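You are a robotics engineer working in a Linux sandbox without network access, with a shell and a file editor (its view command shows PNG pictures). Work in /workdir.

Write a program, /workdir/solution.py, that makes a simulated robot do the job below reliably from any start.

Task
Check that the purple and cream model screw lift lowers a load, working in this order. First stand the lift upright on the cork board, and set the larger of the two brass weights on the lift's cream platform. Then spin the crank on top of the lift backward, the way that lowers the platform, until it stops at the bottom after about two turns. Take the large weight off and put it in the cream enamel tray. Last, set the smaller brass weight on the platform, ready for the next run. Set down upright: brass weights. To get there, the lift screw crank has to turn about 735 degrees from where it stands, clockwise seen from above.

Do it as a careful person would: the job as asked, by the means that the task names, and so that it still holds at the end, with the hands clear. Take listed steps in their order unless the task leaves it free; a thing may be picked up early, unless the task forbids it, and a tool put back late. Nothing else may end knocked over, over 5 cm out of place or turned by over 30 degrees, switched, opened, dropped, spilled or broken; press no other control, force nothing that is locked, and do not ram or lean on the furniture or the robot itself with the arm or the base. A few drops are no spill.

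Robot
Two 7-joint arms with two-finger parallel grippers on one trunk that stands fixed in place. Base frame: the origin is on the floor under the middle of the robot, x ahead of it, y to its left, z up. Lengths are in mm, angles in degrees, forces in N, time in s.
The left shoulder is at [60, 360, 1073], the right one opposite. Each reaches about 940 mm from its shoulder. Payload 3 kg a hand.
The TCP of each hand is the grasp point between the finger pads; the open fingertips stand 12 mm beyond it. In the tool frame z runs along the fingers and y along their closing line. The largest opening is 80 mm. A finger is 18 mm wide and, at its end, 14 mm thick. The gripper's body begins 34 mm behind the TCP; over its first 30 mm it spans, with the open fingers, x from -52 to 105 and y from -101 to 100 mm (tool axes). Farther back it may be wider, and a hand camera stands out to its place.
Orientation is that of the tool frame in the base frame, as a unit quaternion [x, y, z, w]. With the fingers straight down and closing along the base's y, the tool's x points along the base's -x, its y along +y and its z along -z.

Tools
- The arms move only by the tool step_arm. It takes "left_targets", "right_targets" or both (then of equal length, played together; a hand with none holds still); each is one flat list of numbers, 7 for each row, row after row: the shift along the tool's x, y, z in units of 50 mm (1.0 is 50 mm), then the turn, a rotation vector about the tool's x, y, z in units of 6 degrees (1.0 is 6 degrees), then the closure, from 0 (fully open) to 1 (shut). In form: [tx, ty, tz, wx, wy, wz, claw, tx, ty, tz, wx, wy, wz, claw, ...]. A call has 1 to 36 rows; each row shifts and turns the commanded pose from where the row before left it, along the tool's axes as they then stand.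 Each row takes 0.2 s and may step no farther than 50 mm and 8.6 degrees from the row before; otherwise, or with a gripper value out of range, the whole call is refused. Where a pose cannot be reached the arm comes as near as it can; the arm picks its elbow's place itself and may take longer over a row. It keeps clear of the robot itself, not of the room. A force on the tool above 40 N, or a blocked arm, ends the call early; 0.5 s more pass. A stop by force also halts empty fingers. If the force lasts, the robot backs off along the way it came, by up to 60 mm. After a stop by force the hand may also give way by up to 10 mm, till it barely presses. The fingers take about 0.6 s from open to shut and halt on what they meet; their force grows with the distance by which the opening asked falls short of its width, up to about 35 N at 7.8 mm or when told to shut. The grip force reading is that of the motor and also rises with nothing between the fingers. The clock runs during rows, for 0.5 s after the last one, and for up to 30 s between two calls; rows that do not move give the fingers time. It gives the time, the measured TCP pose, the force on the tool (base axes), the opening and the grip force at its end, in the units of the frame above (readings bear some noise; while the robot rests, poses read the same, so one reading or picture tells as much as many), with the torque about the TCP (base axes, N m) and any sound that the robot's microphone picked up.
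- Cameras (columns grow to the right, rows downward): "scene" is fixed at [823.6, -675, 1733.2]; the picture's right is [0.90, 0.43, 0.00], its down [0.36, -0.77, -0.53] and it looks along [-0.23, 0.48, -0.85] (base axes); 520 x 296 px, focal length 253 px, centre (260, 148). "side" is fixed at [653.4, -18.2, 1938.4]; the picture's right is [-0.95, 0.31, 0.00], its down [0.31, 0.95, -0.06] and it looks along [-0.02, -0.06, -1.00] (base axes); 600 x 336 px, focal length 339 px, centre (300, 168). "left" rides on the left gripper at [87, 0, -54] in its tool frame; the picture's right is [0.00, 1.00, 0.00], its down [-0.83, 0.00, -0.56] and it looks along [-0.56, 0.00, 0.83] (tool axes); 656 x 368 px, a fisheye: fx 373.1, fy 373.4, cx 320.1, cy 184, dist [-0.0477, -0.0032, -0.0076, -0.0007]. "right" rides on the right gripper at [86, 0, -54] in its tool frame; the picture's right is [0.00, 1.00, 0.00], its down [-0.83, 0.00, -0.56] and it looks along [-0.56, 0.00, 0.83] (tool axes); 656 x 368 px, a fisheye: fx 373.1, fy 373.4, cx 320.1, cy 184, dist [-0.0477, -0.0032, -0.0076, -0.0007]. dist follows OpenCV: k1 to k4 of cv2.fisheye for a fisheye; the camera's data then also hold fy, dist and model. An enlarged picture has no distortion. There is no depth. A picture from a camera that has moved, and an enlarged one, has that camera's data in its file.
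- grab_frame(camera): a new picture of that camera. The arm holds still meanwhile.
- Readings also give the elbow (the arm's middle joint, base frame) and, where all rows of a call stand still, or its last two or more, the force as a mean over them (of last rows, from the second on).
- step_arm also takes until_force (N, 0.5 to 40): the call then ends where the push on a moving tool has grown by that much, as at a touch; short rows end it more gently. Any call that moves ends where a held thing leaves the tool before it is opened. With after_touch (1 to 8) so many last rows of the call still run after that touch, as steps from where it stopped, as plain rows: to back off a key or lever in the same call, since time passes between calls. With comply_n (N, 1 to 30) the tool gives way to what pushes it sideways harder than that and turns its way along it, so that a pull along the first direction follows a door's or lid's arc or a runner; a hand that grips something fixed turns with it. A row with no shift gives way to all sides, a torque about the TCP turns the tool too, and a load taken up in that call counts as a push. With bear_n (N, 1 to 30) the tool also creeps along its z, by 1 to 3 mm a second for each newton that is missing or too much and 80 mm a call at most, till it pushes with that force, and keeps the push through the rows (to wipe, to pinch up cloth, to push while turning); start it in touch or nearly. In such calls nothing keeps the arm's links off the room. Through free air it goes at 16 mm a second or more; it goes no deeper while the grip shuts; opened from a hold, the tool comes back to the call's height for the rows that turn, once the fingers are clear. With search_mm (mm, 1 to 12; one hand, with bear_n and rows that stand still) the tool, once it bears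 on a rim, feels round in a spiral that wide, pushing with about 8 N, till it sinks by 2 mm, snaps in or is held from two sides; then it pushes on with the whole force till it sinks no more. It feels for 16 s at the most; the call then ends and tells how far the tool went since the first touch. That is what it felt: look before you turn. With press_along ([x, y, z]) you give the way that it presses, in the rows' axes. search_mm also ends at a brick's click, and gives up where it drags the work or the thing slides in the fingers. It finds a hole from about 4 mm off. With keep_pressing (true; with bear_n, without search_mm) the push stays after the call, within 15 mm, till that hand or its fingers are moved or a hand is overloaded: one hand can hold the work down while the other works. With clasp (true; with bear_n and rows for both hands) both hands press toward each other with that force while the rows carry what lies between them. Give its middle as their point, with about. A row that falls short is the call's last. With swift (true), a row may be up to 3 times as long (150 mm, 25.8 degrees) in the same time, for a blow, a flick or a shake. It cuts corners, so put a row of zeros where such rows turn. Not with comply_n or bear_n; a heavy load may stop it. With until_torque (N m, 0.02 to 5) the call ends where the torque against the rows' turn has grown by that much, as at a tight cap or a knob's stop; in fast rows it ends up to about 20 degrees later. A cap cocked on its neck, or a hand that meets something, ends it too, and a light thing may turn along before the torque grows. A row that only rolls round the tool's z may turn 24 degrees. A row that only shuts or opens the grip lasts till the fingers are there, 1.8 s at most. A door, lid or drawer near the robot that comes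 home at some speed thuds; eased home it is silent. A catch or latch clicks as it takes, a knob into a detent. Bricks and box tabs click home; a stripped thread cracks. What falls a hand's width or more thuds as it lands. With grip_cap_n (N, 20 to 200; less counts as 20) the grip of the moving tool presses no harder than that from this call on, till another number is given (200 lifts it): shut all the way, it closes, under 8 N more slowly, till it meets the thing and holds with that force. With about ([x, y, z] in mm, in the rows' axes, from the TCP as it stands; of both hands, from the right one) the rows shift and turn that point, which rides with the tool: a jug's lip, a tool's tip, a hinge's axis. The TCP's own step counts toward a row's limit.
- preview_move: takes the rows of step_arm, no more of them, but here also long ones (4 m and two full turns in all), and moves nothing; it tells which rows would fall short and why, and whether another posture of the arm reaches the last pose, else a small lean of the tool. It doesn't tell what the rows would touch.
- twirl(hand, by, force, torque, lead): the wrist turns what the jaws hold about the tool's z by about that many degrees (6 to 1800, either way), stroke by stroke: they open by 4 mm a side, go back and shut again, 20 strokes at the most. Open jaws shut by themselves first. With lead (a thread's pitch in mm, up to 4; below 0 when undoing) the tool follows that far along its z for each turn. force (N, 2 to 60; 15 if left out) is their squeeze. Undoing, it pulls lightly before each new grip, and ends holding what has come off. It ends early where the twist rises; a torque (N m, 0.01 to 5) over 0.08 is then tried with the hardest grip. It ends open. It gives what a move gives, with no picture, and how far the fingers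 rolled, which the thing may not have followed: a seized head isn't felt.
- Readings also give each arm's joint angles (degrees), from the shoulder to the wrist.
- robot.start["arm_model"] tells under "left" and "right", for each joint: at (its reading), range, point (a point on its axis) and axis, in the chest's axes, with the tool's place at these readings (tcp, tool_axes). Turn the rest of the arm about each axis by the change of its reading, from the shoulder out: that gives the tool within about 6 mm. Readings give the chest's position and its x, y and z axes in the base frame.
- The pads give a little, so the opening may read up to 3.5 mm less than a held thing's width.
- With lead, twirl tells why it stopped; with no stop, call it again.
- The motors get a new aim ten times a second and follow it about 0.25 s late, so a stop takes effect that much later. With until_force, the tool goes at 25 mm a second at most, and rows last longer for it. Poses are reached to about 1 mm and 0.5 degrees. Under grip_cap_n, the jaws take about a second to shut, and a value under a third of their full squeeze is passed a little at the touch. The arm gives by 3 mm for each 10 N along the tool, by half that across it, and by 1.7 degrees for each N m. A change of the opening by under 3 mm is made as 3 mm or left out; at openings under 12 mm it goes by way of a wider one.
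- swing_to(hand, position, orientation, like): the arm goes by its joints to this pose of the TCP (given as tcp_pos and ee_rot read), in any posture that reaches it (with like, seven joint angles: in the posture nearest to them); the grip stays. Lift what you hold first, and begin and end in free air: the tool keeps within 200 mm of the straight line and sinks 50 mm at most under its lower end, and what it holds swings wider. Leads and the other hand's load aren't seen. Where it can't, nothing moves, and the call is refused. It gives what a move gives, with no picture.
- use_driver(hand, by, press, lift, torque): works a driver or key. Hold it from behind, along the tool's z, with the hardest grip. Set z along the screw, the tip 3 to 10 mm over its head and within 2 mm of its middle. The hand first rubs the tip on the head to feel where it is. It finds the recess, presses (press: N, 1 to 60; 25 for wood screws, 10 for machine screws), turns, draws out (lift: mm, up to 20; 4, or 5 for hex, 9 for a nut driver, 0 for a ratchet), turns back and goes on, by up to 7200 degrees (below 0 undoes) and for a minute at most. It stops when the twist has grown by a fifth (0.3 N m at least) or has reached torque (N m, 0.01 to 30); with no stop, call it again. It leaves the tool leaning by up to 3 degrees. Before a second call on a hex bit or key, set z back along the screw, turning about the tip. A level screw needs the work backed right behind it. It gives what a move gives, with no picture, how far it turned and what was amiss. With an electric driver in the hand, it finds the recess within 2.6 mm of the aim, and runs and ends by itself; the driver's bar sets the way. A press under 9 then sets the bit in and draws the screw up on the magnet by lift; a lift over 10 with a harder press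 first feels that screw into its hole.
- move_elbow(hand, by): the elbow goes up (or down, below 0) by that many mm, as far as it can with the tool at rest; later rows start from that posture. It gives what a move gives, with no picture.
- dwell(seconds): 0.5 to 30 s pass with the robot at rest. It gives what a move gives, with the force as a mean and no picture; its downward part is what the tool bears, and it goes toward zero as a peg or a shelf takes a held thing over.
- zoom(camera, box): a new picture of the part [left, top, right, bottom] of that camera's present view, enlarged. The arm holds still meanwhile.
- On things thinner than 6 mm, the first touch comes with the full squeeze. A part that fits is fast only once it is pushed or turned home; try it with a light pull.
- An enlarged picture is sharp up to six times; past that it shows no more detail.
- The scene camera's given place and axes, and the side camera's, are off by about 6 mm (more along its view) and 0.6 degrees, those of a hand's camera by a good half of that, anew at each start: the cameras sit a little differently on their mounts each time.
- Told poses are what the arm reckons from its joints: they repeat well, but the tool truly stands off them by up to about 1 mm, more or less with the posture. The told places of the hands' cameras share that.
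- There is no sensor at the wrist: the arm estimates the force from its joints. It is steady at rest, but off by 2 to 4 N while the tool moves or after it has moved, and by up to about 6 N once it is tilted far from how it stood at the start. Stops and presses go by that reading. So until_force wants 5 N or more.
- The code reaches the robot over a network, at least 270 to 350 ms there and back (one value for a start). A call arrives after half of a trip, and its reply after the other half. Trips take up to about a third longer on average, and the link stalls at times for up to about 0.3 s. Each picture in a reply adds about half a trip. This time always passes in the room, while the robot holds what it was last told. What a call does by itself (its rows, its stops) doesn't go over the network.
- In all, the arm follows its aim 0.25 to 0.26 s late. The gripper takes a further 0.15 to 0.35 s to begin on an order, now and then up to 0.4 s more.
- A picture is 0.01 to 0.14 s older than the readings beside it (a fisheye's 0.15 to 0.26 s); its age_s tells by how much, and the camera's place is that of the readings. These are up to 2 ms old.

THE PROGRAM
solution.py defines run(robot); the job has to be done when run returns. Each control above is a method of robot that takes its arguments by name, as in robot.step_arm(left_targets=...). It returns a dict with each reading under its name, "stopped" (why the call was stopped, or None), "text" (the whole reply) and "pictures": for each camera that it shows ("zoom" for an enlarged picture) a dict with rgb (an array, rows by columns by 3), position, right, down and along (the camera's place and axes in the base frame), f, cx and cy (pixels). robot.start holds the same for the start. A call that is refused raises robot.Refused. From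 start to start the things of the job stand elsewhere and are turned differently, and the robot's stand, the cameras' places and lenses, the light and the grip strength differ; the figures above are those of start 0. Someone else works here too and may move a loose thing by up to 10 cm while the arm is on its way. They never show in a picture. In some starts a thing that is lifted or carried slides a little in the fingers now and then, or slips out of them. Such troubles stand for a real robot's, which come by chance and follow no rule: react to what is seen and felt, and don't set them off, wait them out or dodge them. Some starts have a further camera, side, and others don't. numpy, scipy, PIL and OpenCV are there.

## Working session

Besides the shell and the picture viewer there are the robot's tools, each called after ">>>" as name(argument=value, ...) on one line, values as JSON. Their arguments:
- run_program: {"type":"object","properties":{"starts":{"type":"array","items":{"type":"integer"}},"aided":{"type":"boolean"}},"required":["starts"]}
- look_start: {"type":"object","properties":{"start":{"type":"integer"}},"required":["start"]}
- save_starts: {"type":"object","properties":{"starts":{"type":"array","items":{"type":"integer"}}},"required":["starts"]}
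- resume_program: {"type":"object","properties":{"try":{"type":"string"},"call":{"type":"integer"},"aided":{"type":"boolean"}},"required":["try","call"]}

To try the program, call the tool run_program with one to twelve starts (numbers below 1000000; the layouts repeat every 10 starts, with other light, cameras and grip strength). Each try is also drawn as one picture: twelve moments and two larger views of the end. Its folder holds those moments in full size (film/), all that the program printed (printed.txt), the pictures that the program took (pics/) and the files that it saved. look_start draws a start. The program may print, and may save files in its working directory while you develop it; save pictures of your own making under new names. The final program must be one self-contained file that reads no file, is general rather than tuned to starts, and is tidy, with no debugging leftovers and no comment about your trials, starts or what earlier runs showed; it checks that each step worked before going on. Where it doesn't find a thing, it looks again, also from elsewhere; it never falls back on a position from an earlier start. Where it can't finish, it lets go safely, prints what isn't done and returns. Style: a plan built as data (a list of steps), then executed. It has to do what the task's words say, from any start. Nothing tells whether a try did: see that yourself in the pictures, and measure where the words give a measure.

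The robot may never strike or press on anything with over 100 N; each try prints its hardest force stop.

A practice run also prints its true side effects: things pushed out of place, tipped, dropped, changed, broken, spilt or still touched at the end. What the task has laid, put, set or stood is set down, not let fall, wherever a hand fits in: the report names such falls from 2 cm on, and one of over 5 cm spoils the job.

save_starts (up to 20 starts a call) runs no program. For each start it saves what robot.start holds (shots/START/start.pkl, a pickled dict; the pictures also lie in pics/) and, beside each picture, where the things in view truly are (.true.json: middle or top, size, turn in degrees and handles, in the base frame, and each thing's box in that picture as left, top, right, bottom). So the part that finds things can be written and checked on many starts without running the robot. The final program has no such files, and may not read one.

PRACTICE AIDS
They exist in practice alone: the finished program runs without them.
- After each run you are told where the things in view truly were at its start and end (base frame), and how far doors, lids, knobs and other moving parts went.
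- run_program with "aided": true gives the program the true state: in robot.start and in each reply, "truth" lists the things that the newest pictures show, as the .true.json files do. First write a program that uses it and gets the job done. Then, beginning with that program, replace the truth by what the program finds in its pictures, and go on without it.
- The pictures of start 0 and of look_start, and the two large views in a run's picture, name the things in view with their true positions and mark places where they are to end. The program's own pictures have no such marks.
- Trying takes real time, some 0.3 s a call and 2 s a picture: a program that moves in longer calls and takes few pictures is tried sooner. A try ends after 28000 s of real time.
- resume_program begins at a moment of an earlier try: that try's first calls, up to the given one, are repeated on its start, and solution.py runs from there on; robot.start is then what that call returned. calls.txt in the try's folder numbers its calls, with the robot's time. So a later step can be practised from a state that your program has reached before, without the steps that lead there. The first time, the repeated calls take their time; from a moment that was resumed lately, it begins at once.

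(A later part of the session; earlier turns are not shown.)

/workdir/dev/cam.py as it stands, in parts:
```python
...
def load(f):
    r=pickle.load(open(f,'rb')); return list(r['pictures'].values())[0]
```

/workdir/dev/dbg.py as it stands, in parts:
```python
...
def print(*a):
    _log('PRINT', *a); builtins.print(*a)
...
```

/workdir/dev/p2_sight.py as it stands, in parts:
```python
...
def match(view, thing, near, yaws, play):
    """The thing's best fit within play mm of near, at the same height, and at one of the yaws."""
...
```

```bash
cd /workdir; cat dev/p5_job.py
```

```text
# ---------------------------------------------------------------- the job

CRUISE = 245.0      # over the bench: a height at which an empty hand passes over everything
TOUCH = 6.0
OVERRUN = 7.0
RANGE = 960.0       # from its shoulder, of what a hand can look at closely

# Poses of the left hand, with heights over the bench; those of the right hand mirror them.
PARK = Pose(vec(480, 380, 340), 0, 0)
LOOKOUTS = [Pose(vec(545, 200, 410), 0, -5), Pose(vec(500, 20, 390), -20, -5),
            Pose(vec(480, 400, 390), 10, -8), Pose(vec(660, 230, 340), -10, 10)]


class Job:
    """The checks and actions that the plan is made of. A check looks anew; an action builds on that look."""

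    def __init__(self, robot):
        self.robot, self.scene = robot, Scene()
        self.left, self.right = Hand(robot, "left"), Hand(robot, "right")
        self.doubted = np.zeros(3)
        self.goal = None
        self.crank_overrun = False

    # Getting about

    def other(self, hand):
        return self.right if hand is self.left else self.left

    def station(self, hand, pose):
        return hand.on_own_side(pose).moved(BENCH_HEIGHT * UP)

    def travel(self, hand, pose, opening=FULL_OPENING):
        """Takes an empty hand over the bench to a pose, with the other one out of its way."""
        self.park(self.other(hand))
        hand.asked_opening = hand.free_opening = opening
        hand.go(*hand.way_over(pose, BENCH_HEIGHT + CRUISE))

    def park(self, hand):
        pose = self.station(hand, PARK)
        if not hand.is_at(pose, 20):
            hand.go(*hand.way_over(pose, BENCH_HEIGHT + CRUISE))

    def view_of(self, hand, target, radius, yaw, tilt, distance):
        self.travel(hand, hand.viewpoint(target, yaw, tilt, distance, BENCH_HEIGHT + CRUISE))
        return hand.look(target, radius)

    # Finding the things

    def wide_views(self, first):
        for pose in LOOKOUTS:
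            for hand in (first, self.other(first)):
                self.travel(hand, self.station(hand, pose))
                yield hand.look()

    def survey(self):
        """Gets the rough places of all things, of the dark gear round them, and of the bench's edge."""
        scene, views, best = self.scene, [], {}
        for view in self.wide_views(self.right):
            views.append(view)
            for thing in THINGS:
                best[thing] = best_of([best.get(thing, best_of([])), *search(view, thing, BENCH_HEIGHT)])
            scene.places = {thing: found.place for thing, found in best.items() if found.score > thing.least_score}
            if len(views) > 1 and self.all_found():
                break
        scene.first_places = [place.at for place in scene.places.values()]
        for view in views:
            self.hide_lift(view)
        clutter = np.vstack([dark_clutter(view) for view in views])
        scene.clutter = KDTree(clutter) if len(clutter) else None
        scene.edge = min(bench_edge(view) for view in views)

    def all_found(self):
        return len(self.scene.places) == len(THINGS)

    def hide_lift(self, view):
        if LIFT in self.scene.places:
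            view.hide(place.world(Box(low - 6, high + 6).points(200)) for place, (low, high) in self.scene.solids(LIFT))

    def guesses(self, hand, thing):
        """Where a thing may be: where it was last seen, then what wide views from all over suggest."""
        yield self.scene.places[thing].at
        for view in self.wide_views(hand):
            if thing is BOARD:
                self.hide_lift(view)
            for found in search(view, thing, BENCH_HEIGHT)[:2]:
                if found.score > thing.least_score - 0.1 and gap(found.place.at, hand.shoulder) < RANGE:
                    yield found.place.at

    def find(self, hand, thing):
        """Measures a thing's place from close by."""
        measure = self.measure_lift if thing is LIFT else self.measure_weight if thing in WEIGHTS else self.measure_flat
        for near in self.guesses(hand, thing):
            if measure(hand, thing, self.scene.ground(thing, near)):
                return self.scene.places[thing]
        raise Setback(f"the {thing.name} is not to be seen")

    def measure_flat(self, hand, thing, near):
        view = self.view_of(hand, near, 260, hand.azimuth(near), -8, 400)
        self.hide_lift(view)
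        found = sight(view, thing, near, 110)
        if found.score > thing.least_score:
            self.scene.places[thing] = found.place
        return found.score > thing.least_score

    def measure_lift(self, hand, thing, near):
        """Fits the holes of the lift's base. A hand's first fit, from three sides, calibrates its camera."""
        scene, azimuth = self.scene, hand.azimuth(near)
        front = azimuth + np.clip(wrap(scene.places[thing].yaw + 90 - azimuth), -30, 30)
        aspects = [] if hand.calibrated else [(azimuth + 55, 10), (azimuth - 55, 10)]
        aspects, sets = aspects + [(front, -12)], []
        for yaw, tilt in aspects:
            for _ in range(2):
                view = self.view_of(hand, near + 80 * UP, 150, yaw, tilt, 310)
                found = sight(view, thing, near, 110)
                shift, near = gap(found.place.at, near), scene.ground(thing, found.place.at)
                if found.score < thing.least_score:
                    return False
                if shift < 35:
                    break
            sets.append(base_holes(view, found.place))
        if min(len(holes) for _, holes, _ in sets) < 20:
            return False
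        place, mount, misfit = fit_lift(sets, found.place)
        if misfit > 1:
            return False
        hand.mount = view.mount = mount
        hand.calibrated = True
        scene.places[thing], scene.crank = place, crank_travel(view, place)
        return True

    def measure_weight(self, hand, weight, near):
        """Two views from different sides tell a weight's place, and whether it stands or lies."""
        scene, middle, azimuth = self.scene, near + 15 * UP, hand.azimuth(near)
        yaws = [azimuth + turn for turn in (-30, 30, -60, 60, -85, 85, 0)]
        yaws.sort(key=lambda yaw: not scene.in_sight(middle, middle + 250 * UP - 180 * heading(yaw)))
        views = [self.view_of(hand, middle, 70, yaw, 0, 300) for yaw in yaws[:2]]

        def agreed(thing):
            first, second = (sight(view, thing, near, 35) for view in views)
            at = scene.ground(weight, (first.place.at + second.place.at) / 2)
            if abs(at[2] - near[2]) > 2:
                first, second = (sight(view, thing, at, 35) for view in views)
            turn = wrap(second.place.yaw - first.place.yaw)
            discord = gap(first.place.at, second.place.at) / 80 + abs(turn) / 300
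            return Sighting((first.score + second.score) / 2 - discord,
                            Place((first.place.at + second.place.at) / 2, first.place.yaw + turn / 2))

        fits = {posture: agreed(posture) for each in WEIGHTS for posture in (each, *each.toppled)}
        posture = max((weight, *weight.toppled), key=lambda posture: fits[posture].score)
        score, place = fits[posture]
        rivals = [fit.score for fit in fits.values() if gap(fit.place.at, place.at) < 15]
        in_mast = MAST_SOLID.distance(scene.places[LIFT].local(place.at + 15 * UP)) < 4
        if in_mast or score < max(weight.least_score, *rivals):
            return False
        scene.places[weight], scene.postures[weight] = place, posture
        return True

    # Carrying things

    def confirm(self, hand, thing, place):
        """Makes sure that a thing is still where the hand is heading.

        A place that was in doubt before, and has been measured again since, is trusted."""
        shifts = grid(range(-24, 25, 6), range(-24, 25, 6), [0])
        found = sight_shifted(hand.look(), self.scene.appearance(thing), place, shifts, 0.01)
        moved = found.score < thing.least_score - 0.05 or gap(found.place.at, place.at) > 9
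        if moved and gap(place.at, self.doubted) > 4:
            self.doubted = place.at
            raise Setback(f"the {thing.name} is no longer where it was")

    def sag(self, hand, thing, grip):
        """How far a held thing has slid down in the fingers, as long as it hasn't been tilted up."""
        if not hand.holds_something():
            raise Setback(f"the {thing.name} has slipped out of the fingers")
        if abs(hand.pose.tilt - grip.tilt) > 5:
            return 0.0
        place, shifts = hand.pose.carries(grip), grid([0], [0], range(-30, 5, 2))
        found = sight_shifted(hand.look(), self.scene.appearance(thing), place, shifts, 0.004)
        return max(0.0, place.at[2] - found.place.at[2])

    def take(self, thing, transfer):
        """Closes in on a thing by stages, grips it, and lifts it a little."""
        _, hand, grip, pose, _ = transfer
        shape = self.scene.appearance(thing)
        self.travel(hand, hand.withdrawn(pose), shape.width_in(grip) + shape.grip_play)
        for distance in (APPROACH, 55, 0):
            if distance < APPROACH:
                hand.go(pose.backed(distance), step=14, until_force=10)
            self.confirm(hand, thing, pose.carries(grip))
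        hand.set_opening(0)
        if not hand.grips(shape.grip_width, shape.width_in(grip)):
            raise Setback(f"the fingers did not close on the {thing.name}")
        hand.go(pose.moved(LIFT_OFF * UP), step=8)
        if self.sag(hand, thing, grip) > 7:
            raise Setback(f"the {thing.name} has slid in the fingers")

    def set_down(self, hand, thing, grip, pose):
        """Lowers a load until it rests; not if it meets something else, or nothing."""
        slack = 25 if thing is LIFT else 10     # the lift may hang askew
        for _ in range(3):
            if not hand.move(pose.moved(-8 * UP), step=2.5, until_force=TOUCH):
                break
            early = hand.pose.at[2] - pose.at[2]
            if early < 10 or early - self.sag(hand, thing, grip) < slack:
                return
        raise Setback(f"the {thing.name} did not come to rest where it should")

    def carry(self, thing, transfer, waypoints):
        """Takes a thing along a route, higher by as much as it slides. If that fails, it is brought back."""
        _, hand, grip, take, put = transfer
        self.take(thing, transfer)
        try:
            sag = 0.0
            for leg in (waypoints[:4], waypoints[4:6], waypoints[6:]):
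                hand.go(*(pose.moved(sag * UP) for pose in leg), step=16, turn=5)
                sag = self.sag(hand, thing, grip)
            self.set_down(hand, thing, grip, put)
        except Setback:
            hand.set_opening(0)
            if hand.holds_something():
                rise, path = self.sag(hand, thing, grip) * UP, between([take, *waypoints], 16, 5)
                here = np.argmin([np.linalg.norm(pose.at + rise - hand.pose.at) for pose in path])
                hand.move(*(pose.moved(rise) for pose in path[here::-1]))
            raise
        finally:
            self.scene.places[thing] = hand.pose.carries(grip)
        hand.release()
        hand.go(hand.withdrawn(hand.pose), step=22)

    def carry_by_first(self, thing, ways):
        """Carries a thing by the first of the ways that has a clear route and that the arm can follow."""
        for transfer in itertools.chain.from_iterable(candidates[:6] for candidates in ways):
            _, hand, _, take, put = transfer
            waypoints = route(self.scene, thing, transfer)
            if waypoints:
                self.park(self.other(hand))
                way_in = hand.way_over(hand.withdrawn(take), BENCH_HEIGHT + CRUISE)
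                if hand.reaches(*way_in, take, *waypoints, put, hand.withdrawn(put)):
                    return self.carry(thing, transfer, waypoints)
        raise Setback(f"there is no way to carry the {thing.name}")

    def stand_clear(self):
        """Sets down whatever a hand holds, and takes both hands away from the things."""
        for hand in sorted((self.left, self.right), key=lambda hand: hand.pose.at[2]):
            park, cruise = self.station(hand, PARK), BENCH_HEIGHT + CRUISE
            if hand.asked_opening == 0:
                hand.set_opening(0)
            if hand.holds_something():
                hand.move(hand.pose.moved(-90 * UP), step=2.5, until_force=TOUCH)
                hand.release()
            if hand.pose.at[2] < cruise - 10:
                hand.move(hand.withdrawn(hand.pose), step=22)
            if hand.move(*hand.way_over(park, cruise)) and hand.pose.at[2] > cruise - 10:
                with suppress(self.robot.Refused):
                    hand.swing(park)

    # The lift's place

    def lift_is_on_board(self, overhang):
        hand = self.right if self.right.calibrated else self.left
        lift = self.find(hand, LIFT)
        self.find(hand, BOARD)
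        return self.scene.board_margin(lift) > -overhang and work_cost(self.right, lift) < IMPOSSIBLE

    def put_lift_on_board(self, _overhang):
        self.carry_by_first(LIFT, ways_for_lift(self.scene, self.left, self.right))

    # The weights

    def platform_goal(self):
        """The platform's place, the part of it that a weight's middle may stand in, and the best spot."""
        self.find(self.right, LIFT)
        place, _ = self.scene.platform()
        return place, PLATFORM_SIZE, place.world([0, -4, 0])

    def tray_goal(self):
        place = self.find(self.right, TRAY).moved(TRAY_FLOOR * UP)
        return place, TRAY_INSIDE, place.at

    def weight_stands_on(self, weight, goal):
        place, size, self.goal = goal(self)
        foot = place.local(self.find(self.right, weight).at)
        inside = block(size, 0, 0).margin(foot) > weight.grip_width / 2 - 3
        return inside and abs(foot[2]) < 3 and self.scene.stands(weight)

    def put_weight(self, weight, _goal):
        self.carry_by_first(weight, ways_for_weight(self.scene, self.right, self.left, weight, self.goal))

    # The crank

    def crank_is_down(self):
        self.find(self.right, LIFT)
        return self.crank_overrun and self.scene.crank < 6

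    def turn_crank(self):
        """Some strokes clockwise; near the bottom a single one that runs a little past the stop.

        The knob doesn't spin, so the hand turns with it, lets go, and turns back."""
        scene, hand = self.scene, self.right
        lift, last = scene.places[LIFT], scene.crank < STROKE
        angle = max(scene.crank, 0) + OVERRUN if last else min(scene.crank - STROKE / 3, 4 * STROKE)
        strokes = int(np.ceil(angle / (STROKE + OVERRUN)))
        stroke, pivot = angle / strokes, lift.world([0, MAST_Y, KNOB_GRIP])
        attitude = hand.azimuth(pivot) + stroke / 2, knob_grip(hand, lift)[1]
        for number in range(strokes):
            grip = Pose(pivot + CRANK_RADIUS * heading(lift.yaw + scene.crank - number * stroke), *attitude)
            if number == 0:
                self.travel(hand, grip.moved(45 * UP), 38)
                hand.go(grip, step=12, until_force=10)
            else:
                hand.go(grip)
            hand.set_opening(0)
            if not hand.grips(KNOB_WIDTH, KNOB_WIDTH):
                raise Setback("the fingers did not close on the crank's knob")
            grip = hand.pose
            stopped = hand.move(*(grip.turned(-part * stroke, pivot) for part in np.linspace(0.1, 1, 10)))
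            if stopped:
                raise Setback(f"the crank's stroke was stopped ({stopped})")
            hand.release()
        hand.go(hand.pose.moved(45 * UP), step=22)
        self.crank_overrun = last

    # Working through the plan

    def perform(self, step):
        """Checks and acts by turns until the step is seen to be done, and tells whether it is."""
        for attempts_left in range(step.attempts, -1, -1):
            try:
                if step.is_done(self, *step.about):
                    return True
                if attempts_left:
                    step.act(self, *step.about)
            except (Setback, self.robot.Refused) as setback:
                print(f"Setback in '{step.name}': {setback}")
                self.stand_clear()
        return False


class Step(NamedTuple):
    name: str
    is_done: Callable
    act: Callable
    about: tuple = ()
    attempts: int = 10


PLAN = [
    Step("find the things", Job.all_found, Job.survey, attempts=2),
    Step("stand the lift on the cork board", Job.lift_is_on_board, Job.put_lift_on_board, (4,)),
    Step("set the large weight on the platform", Job.weight_stands_on, Job.put_weight, (LARGE, Job.platform_goal)),
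    Step("crank the platform down to its stop", Job.crank_is_down, Job.turn_crank, attempts=14),
    Step("put the large weight in the tray", Job.weight_stands_on, Job.put_weight, (LARGE, Job.tray_goal)),
    Step("see that the lift is still on the board", Job.lift_is_on_board, Job.put_lift_on_board, (12,)),
    Step("set the small weight on the platform", Job.weight_stands_on, Job.put_weight, (SMALL, Job.platform_goal)),
]


def run(robot):
    job = Job(robot)
    try:
        left_to_do = list(itertools.dropwhile(job.perform, PLAN))
    finally:
        job.stand_clear()
    print("Not done: " + "; ".join(step.name for step in left_to_do) if left_to_do else "All steps are done.")
```

```bash
cd /workdir; cat dev/dbg.py; echo ------; cat dev/inj.py; echo ------; cat dev/cfg.py; echo -----; cat dev/lg.sh; cat dev/ed.py; cat dev/lib.py; cat /tmp/v.py; ls runs
```

```text
# ======== dev wrapper
import pickle, time, traceback, builtins
np.set_printoptions(precision=1, suppress=True, linewidth=250)
_state = dict(clock=0, n=0, T={}, calls=0)
def _log(*a):
    open('log.txt', 'a').write(f"[{_state['calls']:3d} {_state['clock']:6.1f}] " + ' '.join(str(x) for x in a) + '\n')
def print(*a):
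    _log('PRINT', *a); builtins.print(*a)
def _fmt(x):
    if isinstance(x, Thing): return x.name + ('' if x in THINGS else f'(lying{[p for w in WEIGHTS for p in w.toppled].index(x) % 2})')
    if isinstance(x, Hand): return x.side
    if isinstance(x, (Pose, Place)): return f"({np.round(x.at, 1)} " + ' '.join(f'{v:.1f}' for v in x[1:]) + ')'
    if isinstance(x, Sighting): return f"{x.score:.2f}{_fmt(x.place)}"
    if isinstance(x, Transfer): return f"T{x.cost:.1f} {x.hand.side} g{_fmt(x.grip)} take{_fmt(x.take)} put{_fmt(x.put)}"
    if isinstance(x, (float, np.floating)): return f'{x:.2f}'
    if isinstance(x, list) and x and isinstance(x[0], Pose): return 'z%.0f' % x[3].at[2]
    if isinstance(x, (list, tuple)): return '[' + ' '.join(_fmt(y) for y in x[:8]) + ']'
    if isinstance(x, (View, Scene, Job)) or callable(x): return ''
    return str(x)
def _truth(rep):
    T = _state['T']
    for t in rep.get('truth') or []:
        k = t['name'] + ('.top' if 'top' in t else ''); new = t.get('centre', t.get('top'))
        if k in T and any(w in k for w in ('model screw', 'cork', 'weight', 'tray')):
            old = T[k].get('centre', T[k].get('top'))
            if np.linalg.norm(np.subtract(old, new)) > 2.5 or T[k].get('tilt') != t.get('tilt'): _log('   TRUTH', k, old, '->', new, t['yaw'], 'tilt', t.get('tilt'))
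        if k == 'lift screw crank' and k in T and abs(T[k]['now'] - t['now']) > 1: _log('   TRUTH crank', t['now'])
        T[k] = t
class _Proxy:
    def __init__(self, robot): self._r = robot; self.start = robot.start; self.Refused = robot.Refused; _truth(robot.start)
    def __getattr__(self, name):
        def call(**kw):
            rep = getattr(self._r, name)(**kw); _state['calls'] += 1; _state['clock'] = rep.get('clock', _state['clock']); _truth(rep)
            if name == 'step_arm':
                side = 'left' if 'left_targets' in kw else 'right'; rows = np.reshape(kw[side + '_targets'], (-1, 7))
                if rep['stopped'] or rows[-1, 6] == 1 and not rows[:, :6].any() or 'until_force' in kw or any(w in rep['text'] for w in ('thud', 'heard', 'sound')):
                    _log('   arm', side, len(rows), {k: v for k, v in kw.items() if 'targets' not in k}, 'stop:', (rep['stopped'] or '-')[:75], rep[side + '_tcp_pos'], 'F', rep[side + '_contact_force'], 'o', rep[side + '_opening'], 'J', np.round(rep[side + '_joint angles']).astype(int), rep.get('sound', ''))
            if name == 'preview_move' and 'fall short' in rep['text']: _log('   preview', rep['text'][:500])
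            return rep
        return call
def _trace(owner, name, before=False, args=True, result=_fmt):
    f = getattr(owner, name) if owner else globals()[name]
    def g(*a, **k):
        if before: _log(name, *(_fmt(x) for x in a))
        t = time.process_time(); r = f(*a, **k)
        if not before: _log('  ' + name, *((_fmt(x) for x in a) if args else ()), '->', result(r), f'{time.process_time() - t:.1f}s' if time.process_time() - t > 1.5 else '')
        return r
    setattr(owner, name, g) if owner else globals().__setitem__(name, g)
_trace(Job, 'find')
for _n in ('carry', 'stand_clear'): _trace(Job, _n, before=True)
_trace(None, 'crank_travel', args=False)
_shifted = sight_shifted
def sight_shifted(view, thing, place, shifts, reluctance):
    r = _shifted(view, thing, place, shifts, reluctance); kind = 'sag' if shifts[:, 2].any() else 'confirm'
    pickle.dump(dict(kind=kind, thing=thing.name, lying=thing not in THINGS, place=tuple(place)), open(f"x{_state['calls']:03d}.pkl", 'wb'))
    _log('  ' + kind, _fmt(thing), f'{r.score:.2f}', r.place.at - place.at)
    return r
_trace(None, 'fit_lift', args=False)
_trace(None, 'route', args=False, result=lambda r: 'ok' if r else None)
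_trace(None, 'transfers', args=False, result=lambda r: [round(float(t.cost), 1) for t in r[:3]])
_trace(Job, 'perform', before=True)
_sight = sight
def sight(view, thing, near, play):
    r = _sight(view, thing, near, play)
    if play in (110, 35) and (thing in (LIFT, BOARD, TRAY) or _state.get('v')): _log('    sight', _fmt(thing), _fmt(r))
    return r
_best_of = best_of
_look = Hand.look
def _look2(self, target=None, radius=0):
    v = _look(self, target, radius); _state['n'] += 1
    pickle.dump(dict(pic=v.picture, axes=v.tool_axes, pose=tuple(self.pose), side=self.side, truth=dict(_state['T']), opening=self.read('opening'), mount=self.mount, wood=self.wood), open(f"c{_state['calls']:03d}.pkl", 'wb'))
    return v
Hand.look = _look2
_run = run
def run(robot):
    try: _run(_Proxy(robot))
    except Exception: _log(traceback.format_exc()); raise
    _log('END cpu %.0f' % time.process_time())
_move = Hand.move
def _move2(self, *w, **k):
    r = _move(self, *w, **k)
    if r == 'out of reach': _log('   SHORT', self.side, _fmt(self.pose), 'aim', _fmt(w[-1]), np.round(self.read('joint angles')), self.reading['text'][:300].replace('\n', ' | '))
    return r
Hand.move = _move2
------


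# ======== dev injector
_rng = np.random.default_rng(); _done = set()
_carry = Job.carry
def _edge(sc, thing, at):
    return min(abs(box.margin(place.local(at))) for other in (BOARD, TRAY, LIFT) if other is not thing for place, box in sc.solids(other)[:2 if other is LIFT else 1])
def _inject(job, thing, transfer, waypoints, what):
    _, hand, grip, take, put = transfer
    job.take(thing, transfer)
    path = between([hand.pose, *waypoints], 4, 1.5); sc = job.scene
    ks = list(range(4, len(path)))
    if thing is LIFT:
        ks = [k for k in ks if -110 < sc.board_margin(path[k].carries(grip)) < -30] or ks
    elif what == 'edge':
        ks = [k for k in ks if _edge(sc, thing, path[k].carries(grip).at) < 7] or ks
    elif what == 'tip':
        ks = [k for k in ks if all(sc.crowding(hand.points(path[k]._replace(tilt=t), 50), thing) < 20 and hand.strain(path[k]._replace(tilt=t)) < 5 for t in (0, -20, -40))]
        if not ks: what, ks = 'drop', range(4, len(path))
    k = int(_rng.choice(ks)); hand.go(*path[k % 4:k + 1:4], step=17, turn=6)
    if what == 'tip': hand.go(hand.pose._replace(tilt=grip.tilt - 66))
    _log('INJECT', _fmt(hand.pose), what)
    hand.set_opening(thing.grip_width + 14); hand.robot.dwell(seconds=1.0)
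    hand.move(hand.within_reach(hand.pose.backed(30))); hand.set_opening(0)
    sc.places[thing] = path[k].carries(grip)
    raise Setback('injected drop')
def _carry2(job, thing, transfer, waypoints):
    key = (thing.name, job.scene.crank < 100)
    what = INJECT.get(key)
    if what and key not in _done:
        _done.add(key); _inject(job, thing, transfer, waypoints, what)
    return _carry(job, thing, transfer, waypoints)
Job.carry = _carry2
------
INJECT = {('lift', False): 'edge', ('large weight', False): 'edge', ('large weight', True): 'edge', ('small weight', True): 'edge'}
-----
#!/bin/bash
# lg.sh run from to
awk -v a=$2 -v b=$3 '{n=substr($0,2,3)+0; if (n>=a && n<=b) print}' runs/$1/log.txt | grep -v "    sight \|fit_lift\|route ->" | cut -c1-${4:-210}
def edit(p, pairs):
    p='/workdir/dev/'+p; s=open(p).read()
    for a,b in pairs:
        assert s.count(a)==1, (p, s.count(a), a)
        s=s.replace(a,b)
    open(p,'w').write(s)
def part(p,a,b):
    s=open('/workdir/dev/'+p).read(); i=s.index(a); return s[i:s.index(b,i)]
import pickle, glob, sys, os
import numpy as np
for _p in ('p1_base','p2_sight','p3_arm','p4_scene','p5_job'):
    exec(open(f'/workdir/dev/{_p}.py').read())
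np.set_printoptions(precision=1, suppress=True, linewidth=250)
from PIL import Image
def lv(path):
    d = pickle.load(open(path,'rb'))
    v = View(d['pic'], d['axes'], d['mount'], d['wood'])
    pose = Pose(*d['pose'])
    v.hide(pose.world(f * [1.2, 1, 1.05]) for f in finger_points(d['opening']))
    return v, pose, d
def outline(img, view, pts, col=(255,0,0), k=1):
    hull = cv2.convexHull(np.round(view.project(pts) * k * 8).astype(np.int32))
    cv2.polylines(img, [hull], True, col, 1, cv2.LINE_AA, shift=3)
def cmap(m): return np.repeat((np.clip(m+0.5,0,1)*255).astype(np.uint8)[...,None],3,2)
def row(imgs, h=360):
    return np.hstack([cv2.resize(np.ascontiguousarray(i).astype(np.uint8), (int(i.shape[1]*h/i.shape[0]), h)) for i in imgs])
def col(rows):
    w = max(r.shape[1] for r in rows)
    return np.vstack([np.pad(r, ((0,0),(0,w-r.shape[1]),(0,0))) for r in rows])
def save(img, p): Image.fromarray(img.astype(np.uint8)).save(p)
exec(open('dev/lib.py').read())
ims=[]
for p in sys.argv[3:]:
    v,pose,d=lv('runs/'+p+'.pkl'); ims.append(v.image)
n=int(sys.argv[1]); h=int(sys.argv[2])
save(col([row(ims[i:i+n],h) for i in range(0,len(ims),n)]),'/tmp/o.png')
002_start0
003_start2
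004_start2
005_start1
005_start10
005_start3
005_start4
005_start5
005_start6
005_start7
005_start8
005_start9
006_start1
006_start9
007_start12
007_start13
007_start14
007_start15
007_start16
007_start17
007_start18
007_start20
007_start21
007_start9
008_start100
008_start102
008_start104
008_start107
009_start110
009_start112
009_start113
009_start114
009_start115
009_start117
010_start120
010_start121
010_start124
010_start126
010_start128
010_start129
```

```bash
cd /workdir; grep -n "SHORT\|PRINT\|INJECT" runs/010_start120/log.txt | cut -c1-330 | head -40; echo; grep -n "SHORT\|PRINT\|INJECT" runs/010_start129/log.txt | cut -c1-330 | head -30; echo;  grep -n "SHORT\|PRINT\|INJECT" runs/010_start128/log.txt | cut -c1-330 | head -30
```

```text
30:[ 26   49.6] INJECT ([676.5  30.1 926. ] -35.3 6.8) edge
33:[ 30   56.1] PRINT Setback in 'stand the lift on the cork board': injected drop
85:[ 86  155.7] INJECT ([ 654.5 -165.   838.8] 68.7 27.4) edge
91:[ 90  162.0] PRINT Setback in 'set the large weight on the platform': injected drop
98:[121  229.8]    SHORT right ([ 463.5  248.2 1004.8] 41.0 8.4) aim ([ 371.9  362.3 1005. ] 30.2 12.0) [-91. -39. 138.  85.  27.  58.   2.] clock: 229.8 | left_tcp_pos: [481.8, 380.1, 1100.0] | left_ee_rot: [0.003, 1.0, -0.002, -0.002] | left_contact_force: [0.1, -0.4, -0.2] | left_wrist_torque: [0.14, -0.04, -0.24] | left_open
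99:[121  229.8] PRINT Setback in 'set the large weight on the platform': the right hand did not arrive (out of reach)
105:[151  295.7]    SHORT right ([ 469.4  238.  1005.1] 38.3 3.1) aim ([ 397.9  326.6 1005. ] 29.1 4.0) [-96. -40. 141.  80.  25.  66.   4.] clock: 295.7 | left_tcp_pos: [480.8, 380.9, 1099.6] | left_ee_rot: [0.003, 1.0, 0.0, -0.002] | left_contact_force: [-0.6, 0.4, -0.5] | left_wrist_torque: [-0.06, 0.02, -0.06] | left_opening
106:[151  295.7] PRINT Setback in 'set the large weight on the platform': the right hand did not arrive (out of reach)
112:[181  366.3]    SHORT right ([ 474.9  236.7 1006.1] 38.2 3.0) aim ([ 403.5  327.3 1005. ] 28.7 4.0) [-94. -42. 137.  79.  29.  67.   2.] clock: 366.3 | left_tcp_pos: [480.4, 380.1, 1099.1] | left_ee_rot: [0.002, 1.0, -0.002, -0.002] | left_contact_force: [-0.2, 0.7, -1.1] | left_wrist_torque: [-0.17, -0.06, 0.01] | left_open
113:[181  366.3] PRINT Setback in 'set the large weight on the platform': the right hand did not arrive (out of reach)
119:[213  443.7]    SHORT right ([ 472.3  237.7 1005.2] 38.5 3.2) aim ([ 400.4  329.6 1005. ] 29.0 4.0) [-95. -41. 139.  80.  27.  66.   3.] clock: 443.7 | left_tcp_pos: [480.6, 380.1, 1099.8] | left_ee_rot: [0.001, 1.0, 0.0, -0.003] | left_contact_force: [-0.2, 0.2, -1.3] | left_wrist_torque: [0.04, 0.01, 0.01] | left_opening: 
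120:[213  443.7] PRINT Setback in 'set the large weight on the platform': the right hand did not arrive (out of reach)
126:[244  514.0]    SHORT right ([ 463.6  241.6 1004.3] 38.6 6.1) aim ([ 386.1  334.1 1005. ] 29.2 8.0) [-93. -38. 140.  84.  25.  61.   5.] clock: 514.0 | left_tcp_pos: [481.3, 380.0, 1098.8] | left_ee_rot: [0.002, 1.0, -0.002, 0.001] | left_contact_force: [-0.2, -0.7, -1.9] | left_wrist_torque: [0.17, -0.02, -0.15] | left_open
127:[244  514.0] PRINT Setback in 'set the large weight on the platform': the right hand did not arrive (out of reach)
133:[274  582.1]    SHORT right ([ 459.   245.2 1004.6] 40.4 8.3) aim ([ 370.   354.8 1005. ] 30.0 12.0) [-92. -37. 140.  87.  24.  57.   3.] clock: 582.1 | left_tcp_pos: [479.9, 378.9, 1100.1] | left_ee_rot: [0.001, 1.0, -0.001, 0.001] | left_contact_force: [0.2, 0.9, -1.4] | left_wrist_torque: [0.24, 0.05, -0.02] | left_openin
134:[274  582.1] PRINT Setback in 'set the large weight on the platform': the right hand did not arrive (out of reach)
140:[317  681.7]    SHORT right ([ 447.6  242.3 1004.5] 40.5 8.4) aim ([ 354.6  345.6 1005. ] 30.7 12.0) [-88. -36. 137.  89.  26.  57.   3.] clock: 681.7 | left_tcp_pos: [480.1, 379.5, 1100.0] | left_ee_rot: [0.003, 1.0, -0.003, -0.001] | left_contact_force: [0.4, 0.2, -0.4] | left_wrist_torque: [-0.06, 0.01, -0.23] | left_open
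141:[317  681.7] PRINT Setback in 'set the large weight on the platform': the right hand did not arrive (out of reach)
147:[348  752.4]    SHORT right ([ 473.   236.6 1006.1] 38.4 3.0) aim ([ 399.6  326.6 1005. ] 29.0 4.0) [-96. -40. 140.  80.  26.  66.   3.] clock: 752.4 | left_tcp_pos: [479.3, 379.6, 1099.4] | left_ee_rot: [0.0, 1.0, -0.001, -0.002] | left_contact_force: [0.0, 0.3, -0.3] | left_wrist_torque: [0.13, -0.14, 0.03] | left_opening:
148:[348  752.4] PRINT Setback in 'set the large weight on the platform': the right hand did not arrive (out of reach)
154:[378  818.7]    SHORT right ([ 454.6  239.  1003.7] 37.4 6.1) aim ([ 381.4  320.3 1005. ] 29.0 8.0) [-92. -37. 140.  86.  24.  60.   6.] clock: 818.7 | left_tcp_pos: [480.7, 380.8, 1099.2] | left_ee_rot: [0.001, 1.0, 0.0, -0.001] | left_contact_force: [-1.1, 0.0, -0.4] | left_wrist_torque: [0.02, -0.05, -0.04] | left_opening
155:[378  818.7] PRINT Setback in 'set the large weight on the platform': the right hand did not arrive (out of reach)
161:[408  884.5]    SHORT right ([ 474.9  235.8 1006.4] 39.0 3.0) aim ([ 400.8  331.9 1005. ] 29.1 4.0) [-96. -40. 140.  80.  26.  66.   3.] clock: 884.5 | left_tcp_pos: [479.9, 380.1, 1099.8] | left_ee_rot: [0.0, 1.0, 0.0, -0.002] | left_contact_force: [0.5, 0.7, -0.6] | left_wrist_torque: [-0.04, -0.12, -0.12] | left_opening: 
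162:[408  884.5] PRINT Setback in 'set the large weight on the platform': the right hand did not arrive (out of reach)
165:[412  891.5] PRINT Not done: set the large weight on the platform; crank the platform down to its stop; put the large weight in the tray; see that the lift is still on the board; set the small weight on the platform

30:[ 26   51.4] INJECT ([754.7  92.1 915.6] -59.4 41.8) edge
34:[ 30   58.0] PRINT Setback in 'stand the lift on the cork board': injected drop
88:[ 83  159.6] INJECT ([766.3 -77.4 837.2] 21.9 27.0) edge
93:[ 87  166.7] PRINT Setback in 'set the large weight on the platform': injected drop
223:[239  491.1] INJECT ([766.2 -59.9 829.5] 10.0 27.0) edge
226:[243  497.7] PRINT Setback in 'put the large weight in the tray': injected drop
242:[262  541.2] PRINT Setback in 'put the large weight in the tray': the fingers did not close on the large weight
344:[369  752.2] INJECT ([758.1 -60.8 820.9] 10.7 27.3) edge
347:[373  759.0] PRINT Setback in 'set the small weight on the platform': injected drop
371:[401  816.0]    SHORT right ([ 704.3 -136.1 1018.7] -23.2 -31.7) aim ([ 730.   -65.3 1051.6] 9.6 0.0) [164. -76. -93.  48. -49. 114.  63.] clock: 816.0 | left_tcp_pos: [480.0, 380.5, 1100.0] | left_ee_rot: [0.001, 1.0, -0.001, -0.001] | left_contact_force: [0.7, -1.2, -2.0] | left_wrist_torque: [0.28, 0.06, -0.15] | left_ope
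372:[401  816.0] PRINT Setback in 'set the small weight on the platform': the right hand did not arrive (out of reach)
404:[436  880.1] PRINT All steps are done.

26:[ 21   41.4] PRINT Setback in 'stand the lift on the cork board': the lift is no longer where it was
77:[ 75  147.4] INJECT ([ 712.1 -228.5  805.8] 17.0 26.8) edge
80:[ 79  154.1] PRINT Setback in 'set the large weight on the platform': injected drop
238:[248  502.6] INJECT ([ 720.  -121.4  829.4] 19.6 22.2) edge
241:[252  509.1] PRINT Setback in 'put the large weight in the tray': injected drop
293:[309  623.6] INJECT ([ 734.1 -116.2  822.1] 19.5 27.1) edge
298:[313  630.6] PRINT Setback in 'set the small weight on the platform': injected drop
305:[347  707.4]    SHORT right ([ 499.   112.2 1005.6] 30.4 5.6) aim ([ 376.3  335.8 1005. ] 29.9 8.0) [164. -67. -89. 101. -72.  83.  54.] clock: 707.4 | left_tcp_pos: [480.7, 379.0, 1099.2] | left_ee_rot: [0.0, 1.0, -0.002, 0.002] | left_contact_force: [-0.5, -2.8, -1.5] | left_wrist_torque: [0.31, 0.02, -0.04] | left_opening
306:[347  707.4] PRINT Setback in 'set the small weight on the platform': the right hand did not arrive (out of reach)
312:[379  776.5]    SHORT right ([ 500.8  111.1 1003.4] 30.4 5.8) aim ([ 377.5  340.  1005. ] 30.0 8.0) [164. -66. -90. 101. -71.  82.  54.] clock: 776.5 | left_tcp_pos: [480.4, 379.9, 1099.1] | left_ee_rot: [0.003, 1.0, -0.003, 0.001] | left_contact_force: [0.0, -1.1, -0.3] | left_wrist_torque: [0.13, 0.14, -0.11] | left_openin
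313:[379  776.5] PRINT Setback in 'set the small weight on the platform': the right hand did not arrive (out of reach)
319:[409  841.8]    SHORT right ([ 484.1  122.4 1005.4] 30.7 8.1) aim ([ 356.8  345.1 1005. ] 30.5 12.0) [164. -62. -92. 104. -70.  78.  56.] clock: 841.8 | left_tcp_pos: [481.5, 379.0, 1100.6] | left_ee_rot: [-0.001, 1.0, 0.001, 0.0] | left_contact_force: [-1.8, 0.5, -0.9] | left_wrist_torque: [-0.04, -0.04, 0.07] | left_openin
320:[409  841.8] PRINT Setback in 'set the small weight on the platform': the right hand did not arrive (out of reach)
326:[441  911.9]    SHORT right ([ 502.2  110.4 1004.1] 30.7 5.4) aim ([ 379.4  346.2 1005. ] 30.1 8.0) [164. -64. -91. 101. -69.  81.  53.] clock: 911.9 | left_tcp_pos: [480.3, 380.0, 1100.2] | left_ee_rot: [0.002, 1.0, 0.0, -0.001] | left_contact_force: [-1.0, -0.5, -1.5] | left_wrist_torque: [-0.02, -0.1, 0.07] | left_opening
327:[441  911.9] PRINT Setback in 'set the small weight on the platform': the right hand did not arrive (out of reach)
333:[474  980.9]    SHORT right ([ 506.9  109.8 1006.8] 30.4 5.5) aim ([ 378.4  346.8 1005. ] 30.2 8.0) [164. -63. -92. 101. -68.  80.  52.] clock: 980.9 | left_tcp_pos: [480.3, 380.7, 1099.7] | left_ee_rot: [0.0, 1.0, 0.0, -0.003] | left_contact_force: [-0.5, 0.1, -0.6] | left_wrist_torque: [-0.05, -0.03, -0.05] | left_opening:
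334:[474  980.9] PRINT Setback in 'set the small weight on the platform': the right hand did not arrive (out of reach)
340:[507 1052.4]    SHORT right ([ 485.2  122.3 1004.6] 30.6 8.4) aim ([ 356.7  348.5 1005. ] 30.6 12.0) [164. -62. -92. 104. -70.  77.  56.] clock: 1052.4 | left_tcp_pos: [480.1, 380.2, 1099.9] | left_ee_rot: [0.0, 1.0, 0.002, 0.0] | left_contact_force: [-1.0, -0.2, 0.3] | left_wrist_torque: [0.05, -0.03, -0.13] | left_opening:
341:[507 1052.4] PRINT Setback in 'set the small weight on the platform': the right hand did not arrive (out of reach)
347:[536 1117.5]    SHORT right ([ 509.6  108.9 1005.5] 30.4 5.6) aim ([ 378.9  349.  1005. ] 30.2 8.0) [164. -62. -93. 100. -68.  80.  52.] clock: 1117.5 | left_tcp_pos: [479.6, 379.7, 1099.7] | left_ee_rot: [0.0, 1.0, 0.0, -0.001] | left_contact_force: [-0.2, -1.4, 0.1] | left_wrist_torque: [0.08, -0.01, -0.03] | left_opening:
348:[536 1117.5] PRINT Setback in 'set the small weight on the platform': the right hand did not arrive (out of reach)
354:[567 1186.9]    SHORT right ([ 486.6  121.8 1004.9] 30.8 8.4) aim ([ 357.1  352.8 1005. ] 30.7 12.0) [164. -63. -91. 104. -71.  78.  56.] clock: 1186.9 | left_tcp_pos: [481.0, 380.6, 1099.8] | left_ee_rot: [0.003, 1.0, -0.001, 0.002] | left_contact_force: [-0.4, -0.7, -1.6] | left_wrist_torque: [-0.03, 0.11, -0.06] | left_op
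355:[567 1186.9] PRINT Setback in 'set the small weight on the platform': the right hand did not arrive (out of reach)
361:[596 1256.3]    SHORT right ([ 485.4  122.1 1005.7] 30.7 8.3) aim ([ 357.6  348.  1005. ] 30.5 12.0) [164. -61. -92. 104. -69.  76.  56.] clock: 1256.3 | left_tcp_pos: [480.8, 380.5, 1099.5] | left_ee_rot: [0.003, 1.0, -0.002, 0.001] | left_contact_force: [-0.2, -1.5, -0.9] | left_wrist_torque: [0.16, 0.09, -0.08] | left_ope
362:[596 1256.3] PRINT Setback in 'set the small weight on the platform': the right hand did not arrive (out of reach)
368:[626 1323.1]    SHORT right ([ 480.9  123.9 1006.6] 31.2 8.2) aim ([ 355.5  346.5 1005. ] 30.6 12.0) [164. -63. -91. 104. -70.  78.  56.] clock: 1323.1 | left_tcp_pos: [481.3, 381.1, 1098.2] | left_ee_rot: [0.003, 1.0, -0.003, 0.001] | left_contact_force: [0.7, -1.7, -1.8] | left_wrist_torque: [-0.03, 0.15, -0.14] | left_ope
369:[626 1323.1] PRINT Setback in 'set the small weight on the platform': the right hand did not arrive (out of reach)
372:[630 1331.3] PRINT Not done: set the small weight on the platform
```

```bash
cd /workdir; python - <<'E'
import pickle, numpy as np
np.set_printoptions(precision=1, suppress=True, linewidth=200)
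for s in range(10):
    d=pickle.load(open(f'shots/{s}/start.pkl','rb'))
    print(s, d['left_tcp_pos'], d['left_joint angles'], d['right_tcp_pos'], d['right_joint angles'], d['chest position'], list(d['pictures']))
print(d['arm_model']['right'])
E
```

```text
0 [564.3, 284.4, 1100.8] [5.1, -7.7, 3.2, 123.0, 0.5, 64.7, 8.1] [543.0, -143.0, 1152.1] [18.6, -5.7, 5.4, 113.1, 0.6, 72.6, 23.8] [-0.1, -0.0, 1072.9] ['scene', 'right', 'left', 'side']
1 [488.0, 204.9, 1063.7] [10.4, -15.5, 9.1, 136.5, 2.8, 58.9, 17.6] [629.2, -206.5, 1105.6] [10.0, 5.9, 5.2, 106.0, -0.5, 68.2, 15.5] [-0.2, -0.0, 1073.1] ['scene', 'right', 'left', 'side']
2 [597.0, 183.3, 1125.1] [11.8, 1.1, 6.5, 109.2, -0.1, 69.7, 18.3] [614.9, -314.6, 1128.0] [4.3, -0.4, 0.4, 110.4, 0.0, 70.1, 4.8] [-0.1, 0.1, 1073.0] ['scene', 'right', 'left', 'side']
3 [622.0, 284.4, 1130.2] [3.5, 1.2, 4.2, 108.2, -0.1, 70.5, 7.8] [535.7, -226.3, 1057.8] [10.2, -8.3, 5.3, 130.1, 0.9, 58.1, 15.1] [-0.1, 0.0, 1073.0] ['scene', 'right', 'left', 'side']
4 [452.1, 279.4, 1090.2] [4.9, -26.9, 6.1, 142.9, 3.1, 63.9, 8.9] [630.4, -163.0, 1162.8] [14.4, 7.5, 5.0, 95.5, -0.7, 77.0, 19.5] [0.0, -0.1, 1072.9] ['scene', 'right', 'left', 'side']
5 [514.6, 246.1, 1084.0] [8.5, -14.1, 5.2, 132.2, 1.5, 61.9, 12.9] [604.2, -233.5, 1128.8] [8.1, -0.1, 5.0, 110.1, 0.0, 70.1, 13.1] [0.1, -0.0, 1073.1] ['scene', 'right', 'left', 'side']
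6 [471.6, 223.0, 1103.6] [9.1, -21.4, 8.5, 136.0, 3.4, 65.2, 15.5] [666.1, -200.0, 1119.1] [10.5, 12.4, 4.8, 95.4, -1.1, 72.3, 15.5] [0.0, -0.0, 1073.0] ['scene', 'right', 'left', 'side']
7 [505.9, 298.0, 1061.7] [2.9, -16.1, 4.8, 137.6, 1.6, 58.5, 6.7] [662.2, -159.0, 1096.5] [14.8, 14.4, 4.1, 95.9, -1.1, 69.8, 19.2] [0.0, 0.0, 1073.0] ['scene', 'right', 'left', 'side']
8 [468.0, 250.1, 1076.9] [8.7, -22.0, 5.9, 140.8, 2.5, 61.2, 12.9] [655.8, -219.0, 1102.6] [8.5, 10.0, 5.2, 101.0, -1.0, 69.0, 13.9] [-0.0, 0.1, 1072.9] ['scene', 'right', 'left', 'side']
9 [484.6, 296.7, 1084.9] [3.3, -21.2, 4.8, 138.9, 1.9, 62.3, 7.0] [557.4, -185.6, 1097.0] [14.2, -4.6, 5.0, 120.0, 0.5, 64.5, 18.9] [0.0, 0.0, 1073.2] ['scene', 'right', 'left', 'side']
{'at': [14.17, -4.6, 5.03, 120.04, 0.46, 64.51, 18.92], 'range': [[-164.0, 164.0], [-99.0, 99.0], [-164.0, 164.0], [6.0, 174.0], [-164.0, 164.0], [-33.0, 179.0], [-209.0, 119.0]], 'point': [[60.0, -360.0, 0.0], [60.0, -360.0, 0.0], [35.5, -366.2, 315.0], [113.1, -339.1, 321.6], [474.3, -214.1, 231.0], [474.3, -214.1, 231.0], [557.5, -185.5, 124.0]], 'axis': [[0.0, 0.0, 1.0], [-0.2448, 0.9696, 0.0], [-0.0777, -0.0196, 0.9968], [-0.3286, 0.9444, -0.007], [0.8537, 0.2939, -0.4299], [-0.3253, 0.9456, 0.0003], [0.0003, 0.0004, -1.0]], 'slides': [False, False, False, False, False, False, False], 'tcp': [557.5, -185.4, 24.0], 'tool_axes': [[-1.0, -0.0012, -0.0003], [-0.0012, 1.0, 0.0004], [0.0003, 0.0004, -1.0]]}
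```

```bash
cd /workdir; python - <<'E'
import re,glob
for f in sorted(glob.glob('runs/00[789]*/log.txt')+glob.glob('runs/010*/log.txt')):
    out={'left':[], 'right':[]}
    for l in open(f):
        m=re.match(r'\[\s*(\d+).*arm (left|right).* J \[([^\]]*)\]',l)
        if m:
            J=[int(x) for x in m.group(3).split()]
            out[m.group(2)].append((int(m.group(1)),J[0],J[1],J[2]))
    print(f[5:18], 'R', ' '.join(f'{c}:{a}/{b}/{d}' for c,a,b,d in out['right'][::max(1,len(out['right'])//9)]))
E
```

```text
007_start12/l R 66:11/42/-3 79:9/58/9 96:-11/59/38 111:26/52/-7 120:21/61/-7 132:30/50/-20 144:27/60/-14 167:44/58/-39 180:19/53/-37 222:59/46/-30
007_start13/l R 53:-14/26/7 66:-18/55/46 83:-3/45/41 98:1/42/40 107:4/50/38 119:-4/39/39 131:6/48/37 154:-15/42/40 167:39/55/-33 193:-30/37/42
007_start14/l R 54:28/22/-8 67:29/55/-4 84:-6/54/40 99:32/60/-12 108:25/55/-5 120:42/60/-25 131:38/52/-17 146:39/58/-27 165:63/77/-53 184:69/69/-54 193:51/39/-46
007_start15/l R 53:30/27/-3 66:26/58/-10 83:29/47/-9 98:43/46/-20 107:35/54/-18 119:43/44/-26 131:42/53/-24 155:41/51/-29 168:33/43/-34 195:24/39/19
007_start16/l R 56:23/22/-15 69:12/52/17 86:-16/55/49 101:8/55/28 110:-2/53/33 122:21/41/8 134:24/54/0 157:68/57/-44 170:2/36/-11 196:22/36/1
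007_start17/l R 52:13/40/-3 65:-10/54/36 82:0/45/30 97:6/40/26 106:8/48/24 118:8/36/18 130:14/45/17 154:4/41/18 167:-25/39/25 193:37/37/-11
007_start18/l R 54:-2/32/1 67:18/48/2 84:1/42/19 99:22/49/-2 108:16/46/1 120:33/40/-15 132:29/52/-16 155:53/47/-34 168:8/70/-19 194:20/40/-4 211:15/40/2
007_start20/l R 52:-1/23/1 65:52/39/-25 82:57/37/-45 97:51/47/-41 106:53/41/-44 118:61/37/-46 130:50/46/-43 154:78/42/-49 167:4/54/-11 194:47/60/-16
007_start21/l R 52:-8/22/4 65:-16/66/45 82:-13/54/44 97:0/46/30 106:1/54/29 118:5/40/18 130:13/49/15 153:15/45/3 167:21/64/-22 193:17/44/-2
007_start9/lo R 53:4/24/7 76:0/34/0 98:-3/58/33 110:6/52/27 123:25/59/-7 138:41/48/-26 147:35/59/-21 159:41/58/-30 178:59/72/-47 212:69/54/-34
008_start100/ R 77:0/23/0 110:27/32/-26 128:50/48/-37 152:0/39/-4 189:-8/46/43 209:-8/42/44 229:-14/36/43 249:-5/45/38 279:18/68/-2 314:34/61/-29 351:37/61/-32
008_start102/ R 
008_start104/ R 127:25/22/-5 131:23/32/-1 141:23/58/0 165:30/52/-8 170:29/51/-8 184:24/27/2 188:24/37/2 198:40/56/-17 202:23/37/3 217:30/48/-7 225:52/64/-42
008_start107/ R 76:14/40/-3 78:13/49/-2 80:13/49/-2 85:12/81/-6 86:12/81/-5 109:6/50/6 111:6/56/6 113:6/56/6 117:33/65/-20 118:33/65/-20 119:32/68/-19 133:13/49/-4 135:12/55/-3 137:12/55/-3 142:30/91/-34 143:33/88/-34
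009_start110/ R 
009_start112/ R 62:11/41/-3 95:-14/69/29 140:-11/68/46 168:12/60/9 199:32/62/-23 239:20/52/-30 261:46/70/-48 316:61/59/-37 350:8/45/-5 388:50/51/-40
009_start113/ R 80:-14/26/7 111:-7/37/12 143:-20/50/61 167:-14/53/57 194:-6/56/53 222:-27/49/46 251:-30/56/56 280:-14/29/13 333:53/19/-19 358:33/40/-2
009_start114/ R 66:26/22/-6 89:48/39/-23 113:25/34/-4 141:-6/52/38 161:28/61/-11 181:41/54/-23 213:70/68/-56 236:21/85/-47 260:34/40/-23 298:40/45/-1
009_start115/ R 71:11/29/20 92:35/39/-16 124:-19/57/53 148:-9/57/43 175:24/50/3 205:12/46/8 254:34/37/-2 279:19/47/7 300:-114/-44/146
009_start117/ R 74:13/40/-3 97:-18/43/32 123:4/48/27 143:9/38/22 163:8/35/17 183:19/44/8 210:-20/29/24 243:-23/57/40 280:6/40/18 303:-39/73/58 327:-6/47/10
010_start120/ R 79:-6/24/10 81:-6/34/9 83:-6/34/9 90:-36/39/49 91:-36/39/49
010_start121/ R 101:-3/22/-4 127:-128/-46/140 136:-126/-47/139 172:-106/-60/113 181:-121/-67/115 203:-114/-72/112 230:-129/-69/125 256:-112/-60/115 276:-124/-62/120 296:-123/-64/123 323:-128/-64/132
010_start124/ R 78:28/22/-8 115:21/48/14 161:22/36/3 198:16/52/16 226:43/48/-27 267:63/76/-54 310:56/42/-29 350:53/38/-23 406:33/44/0 443:48/62/-28
010_start126/ R 67:18/22/-14 69:18/32/-16 71:18/32/-16 78:15/34/6 79:15/34/6
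010_start128/ R 68:-2/32/0 93:16/34/-5 120:0/41/2 144:8/42/-5 174:32/40/-16 194:32/50/-22 214:39/52/-28 243:52/57/-36 268:150/-58/-130 306:121/-72/-116
010_start129/ R 76:6/23/3 112:12/44/11 157:14/52/6 185:27/54/-15 216:40/59/-31 258:64/50/-40 282:154/-70/-124 328:151/-55/-128 374:150/-80/-106 417:132/-83/-110
```

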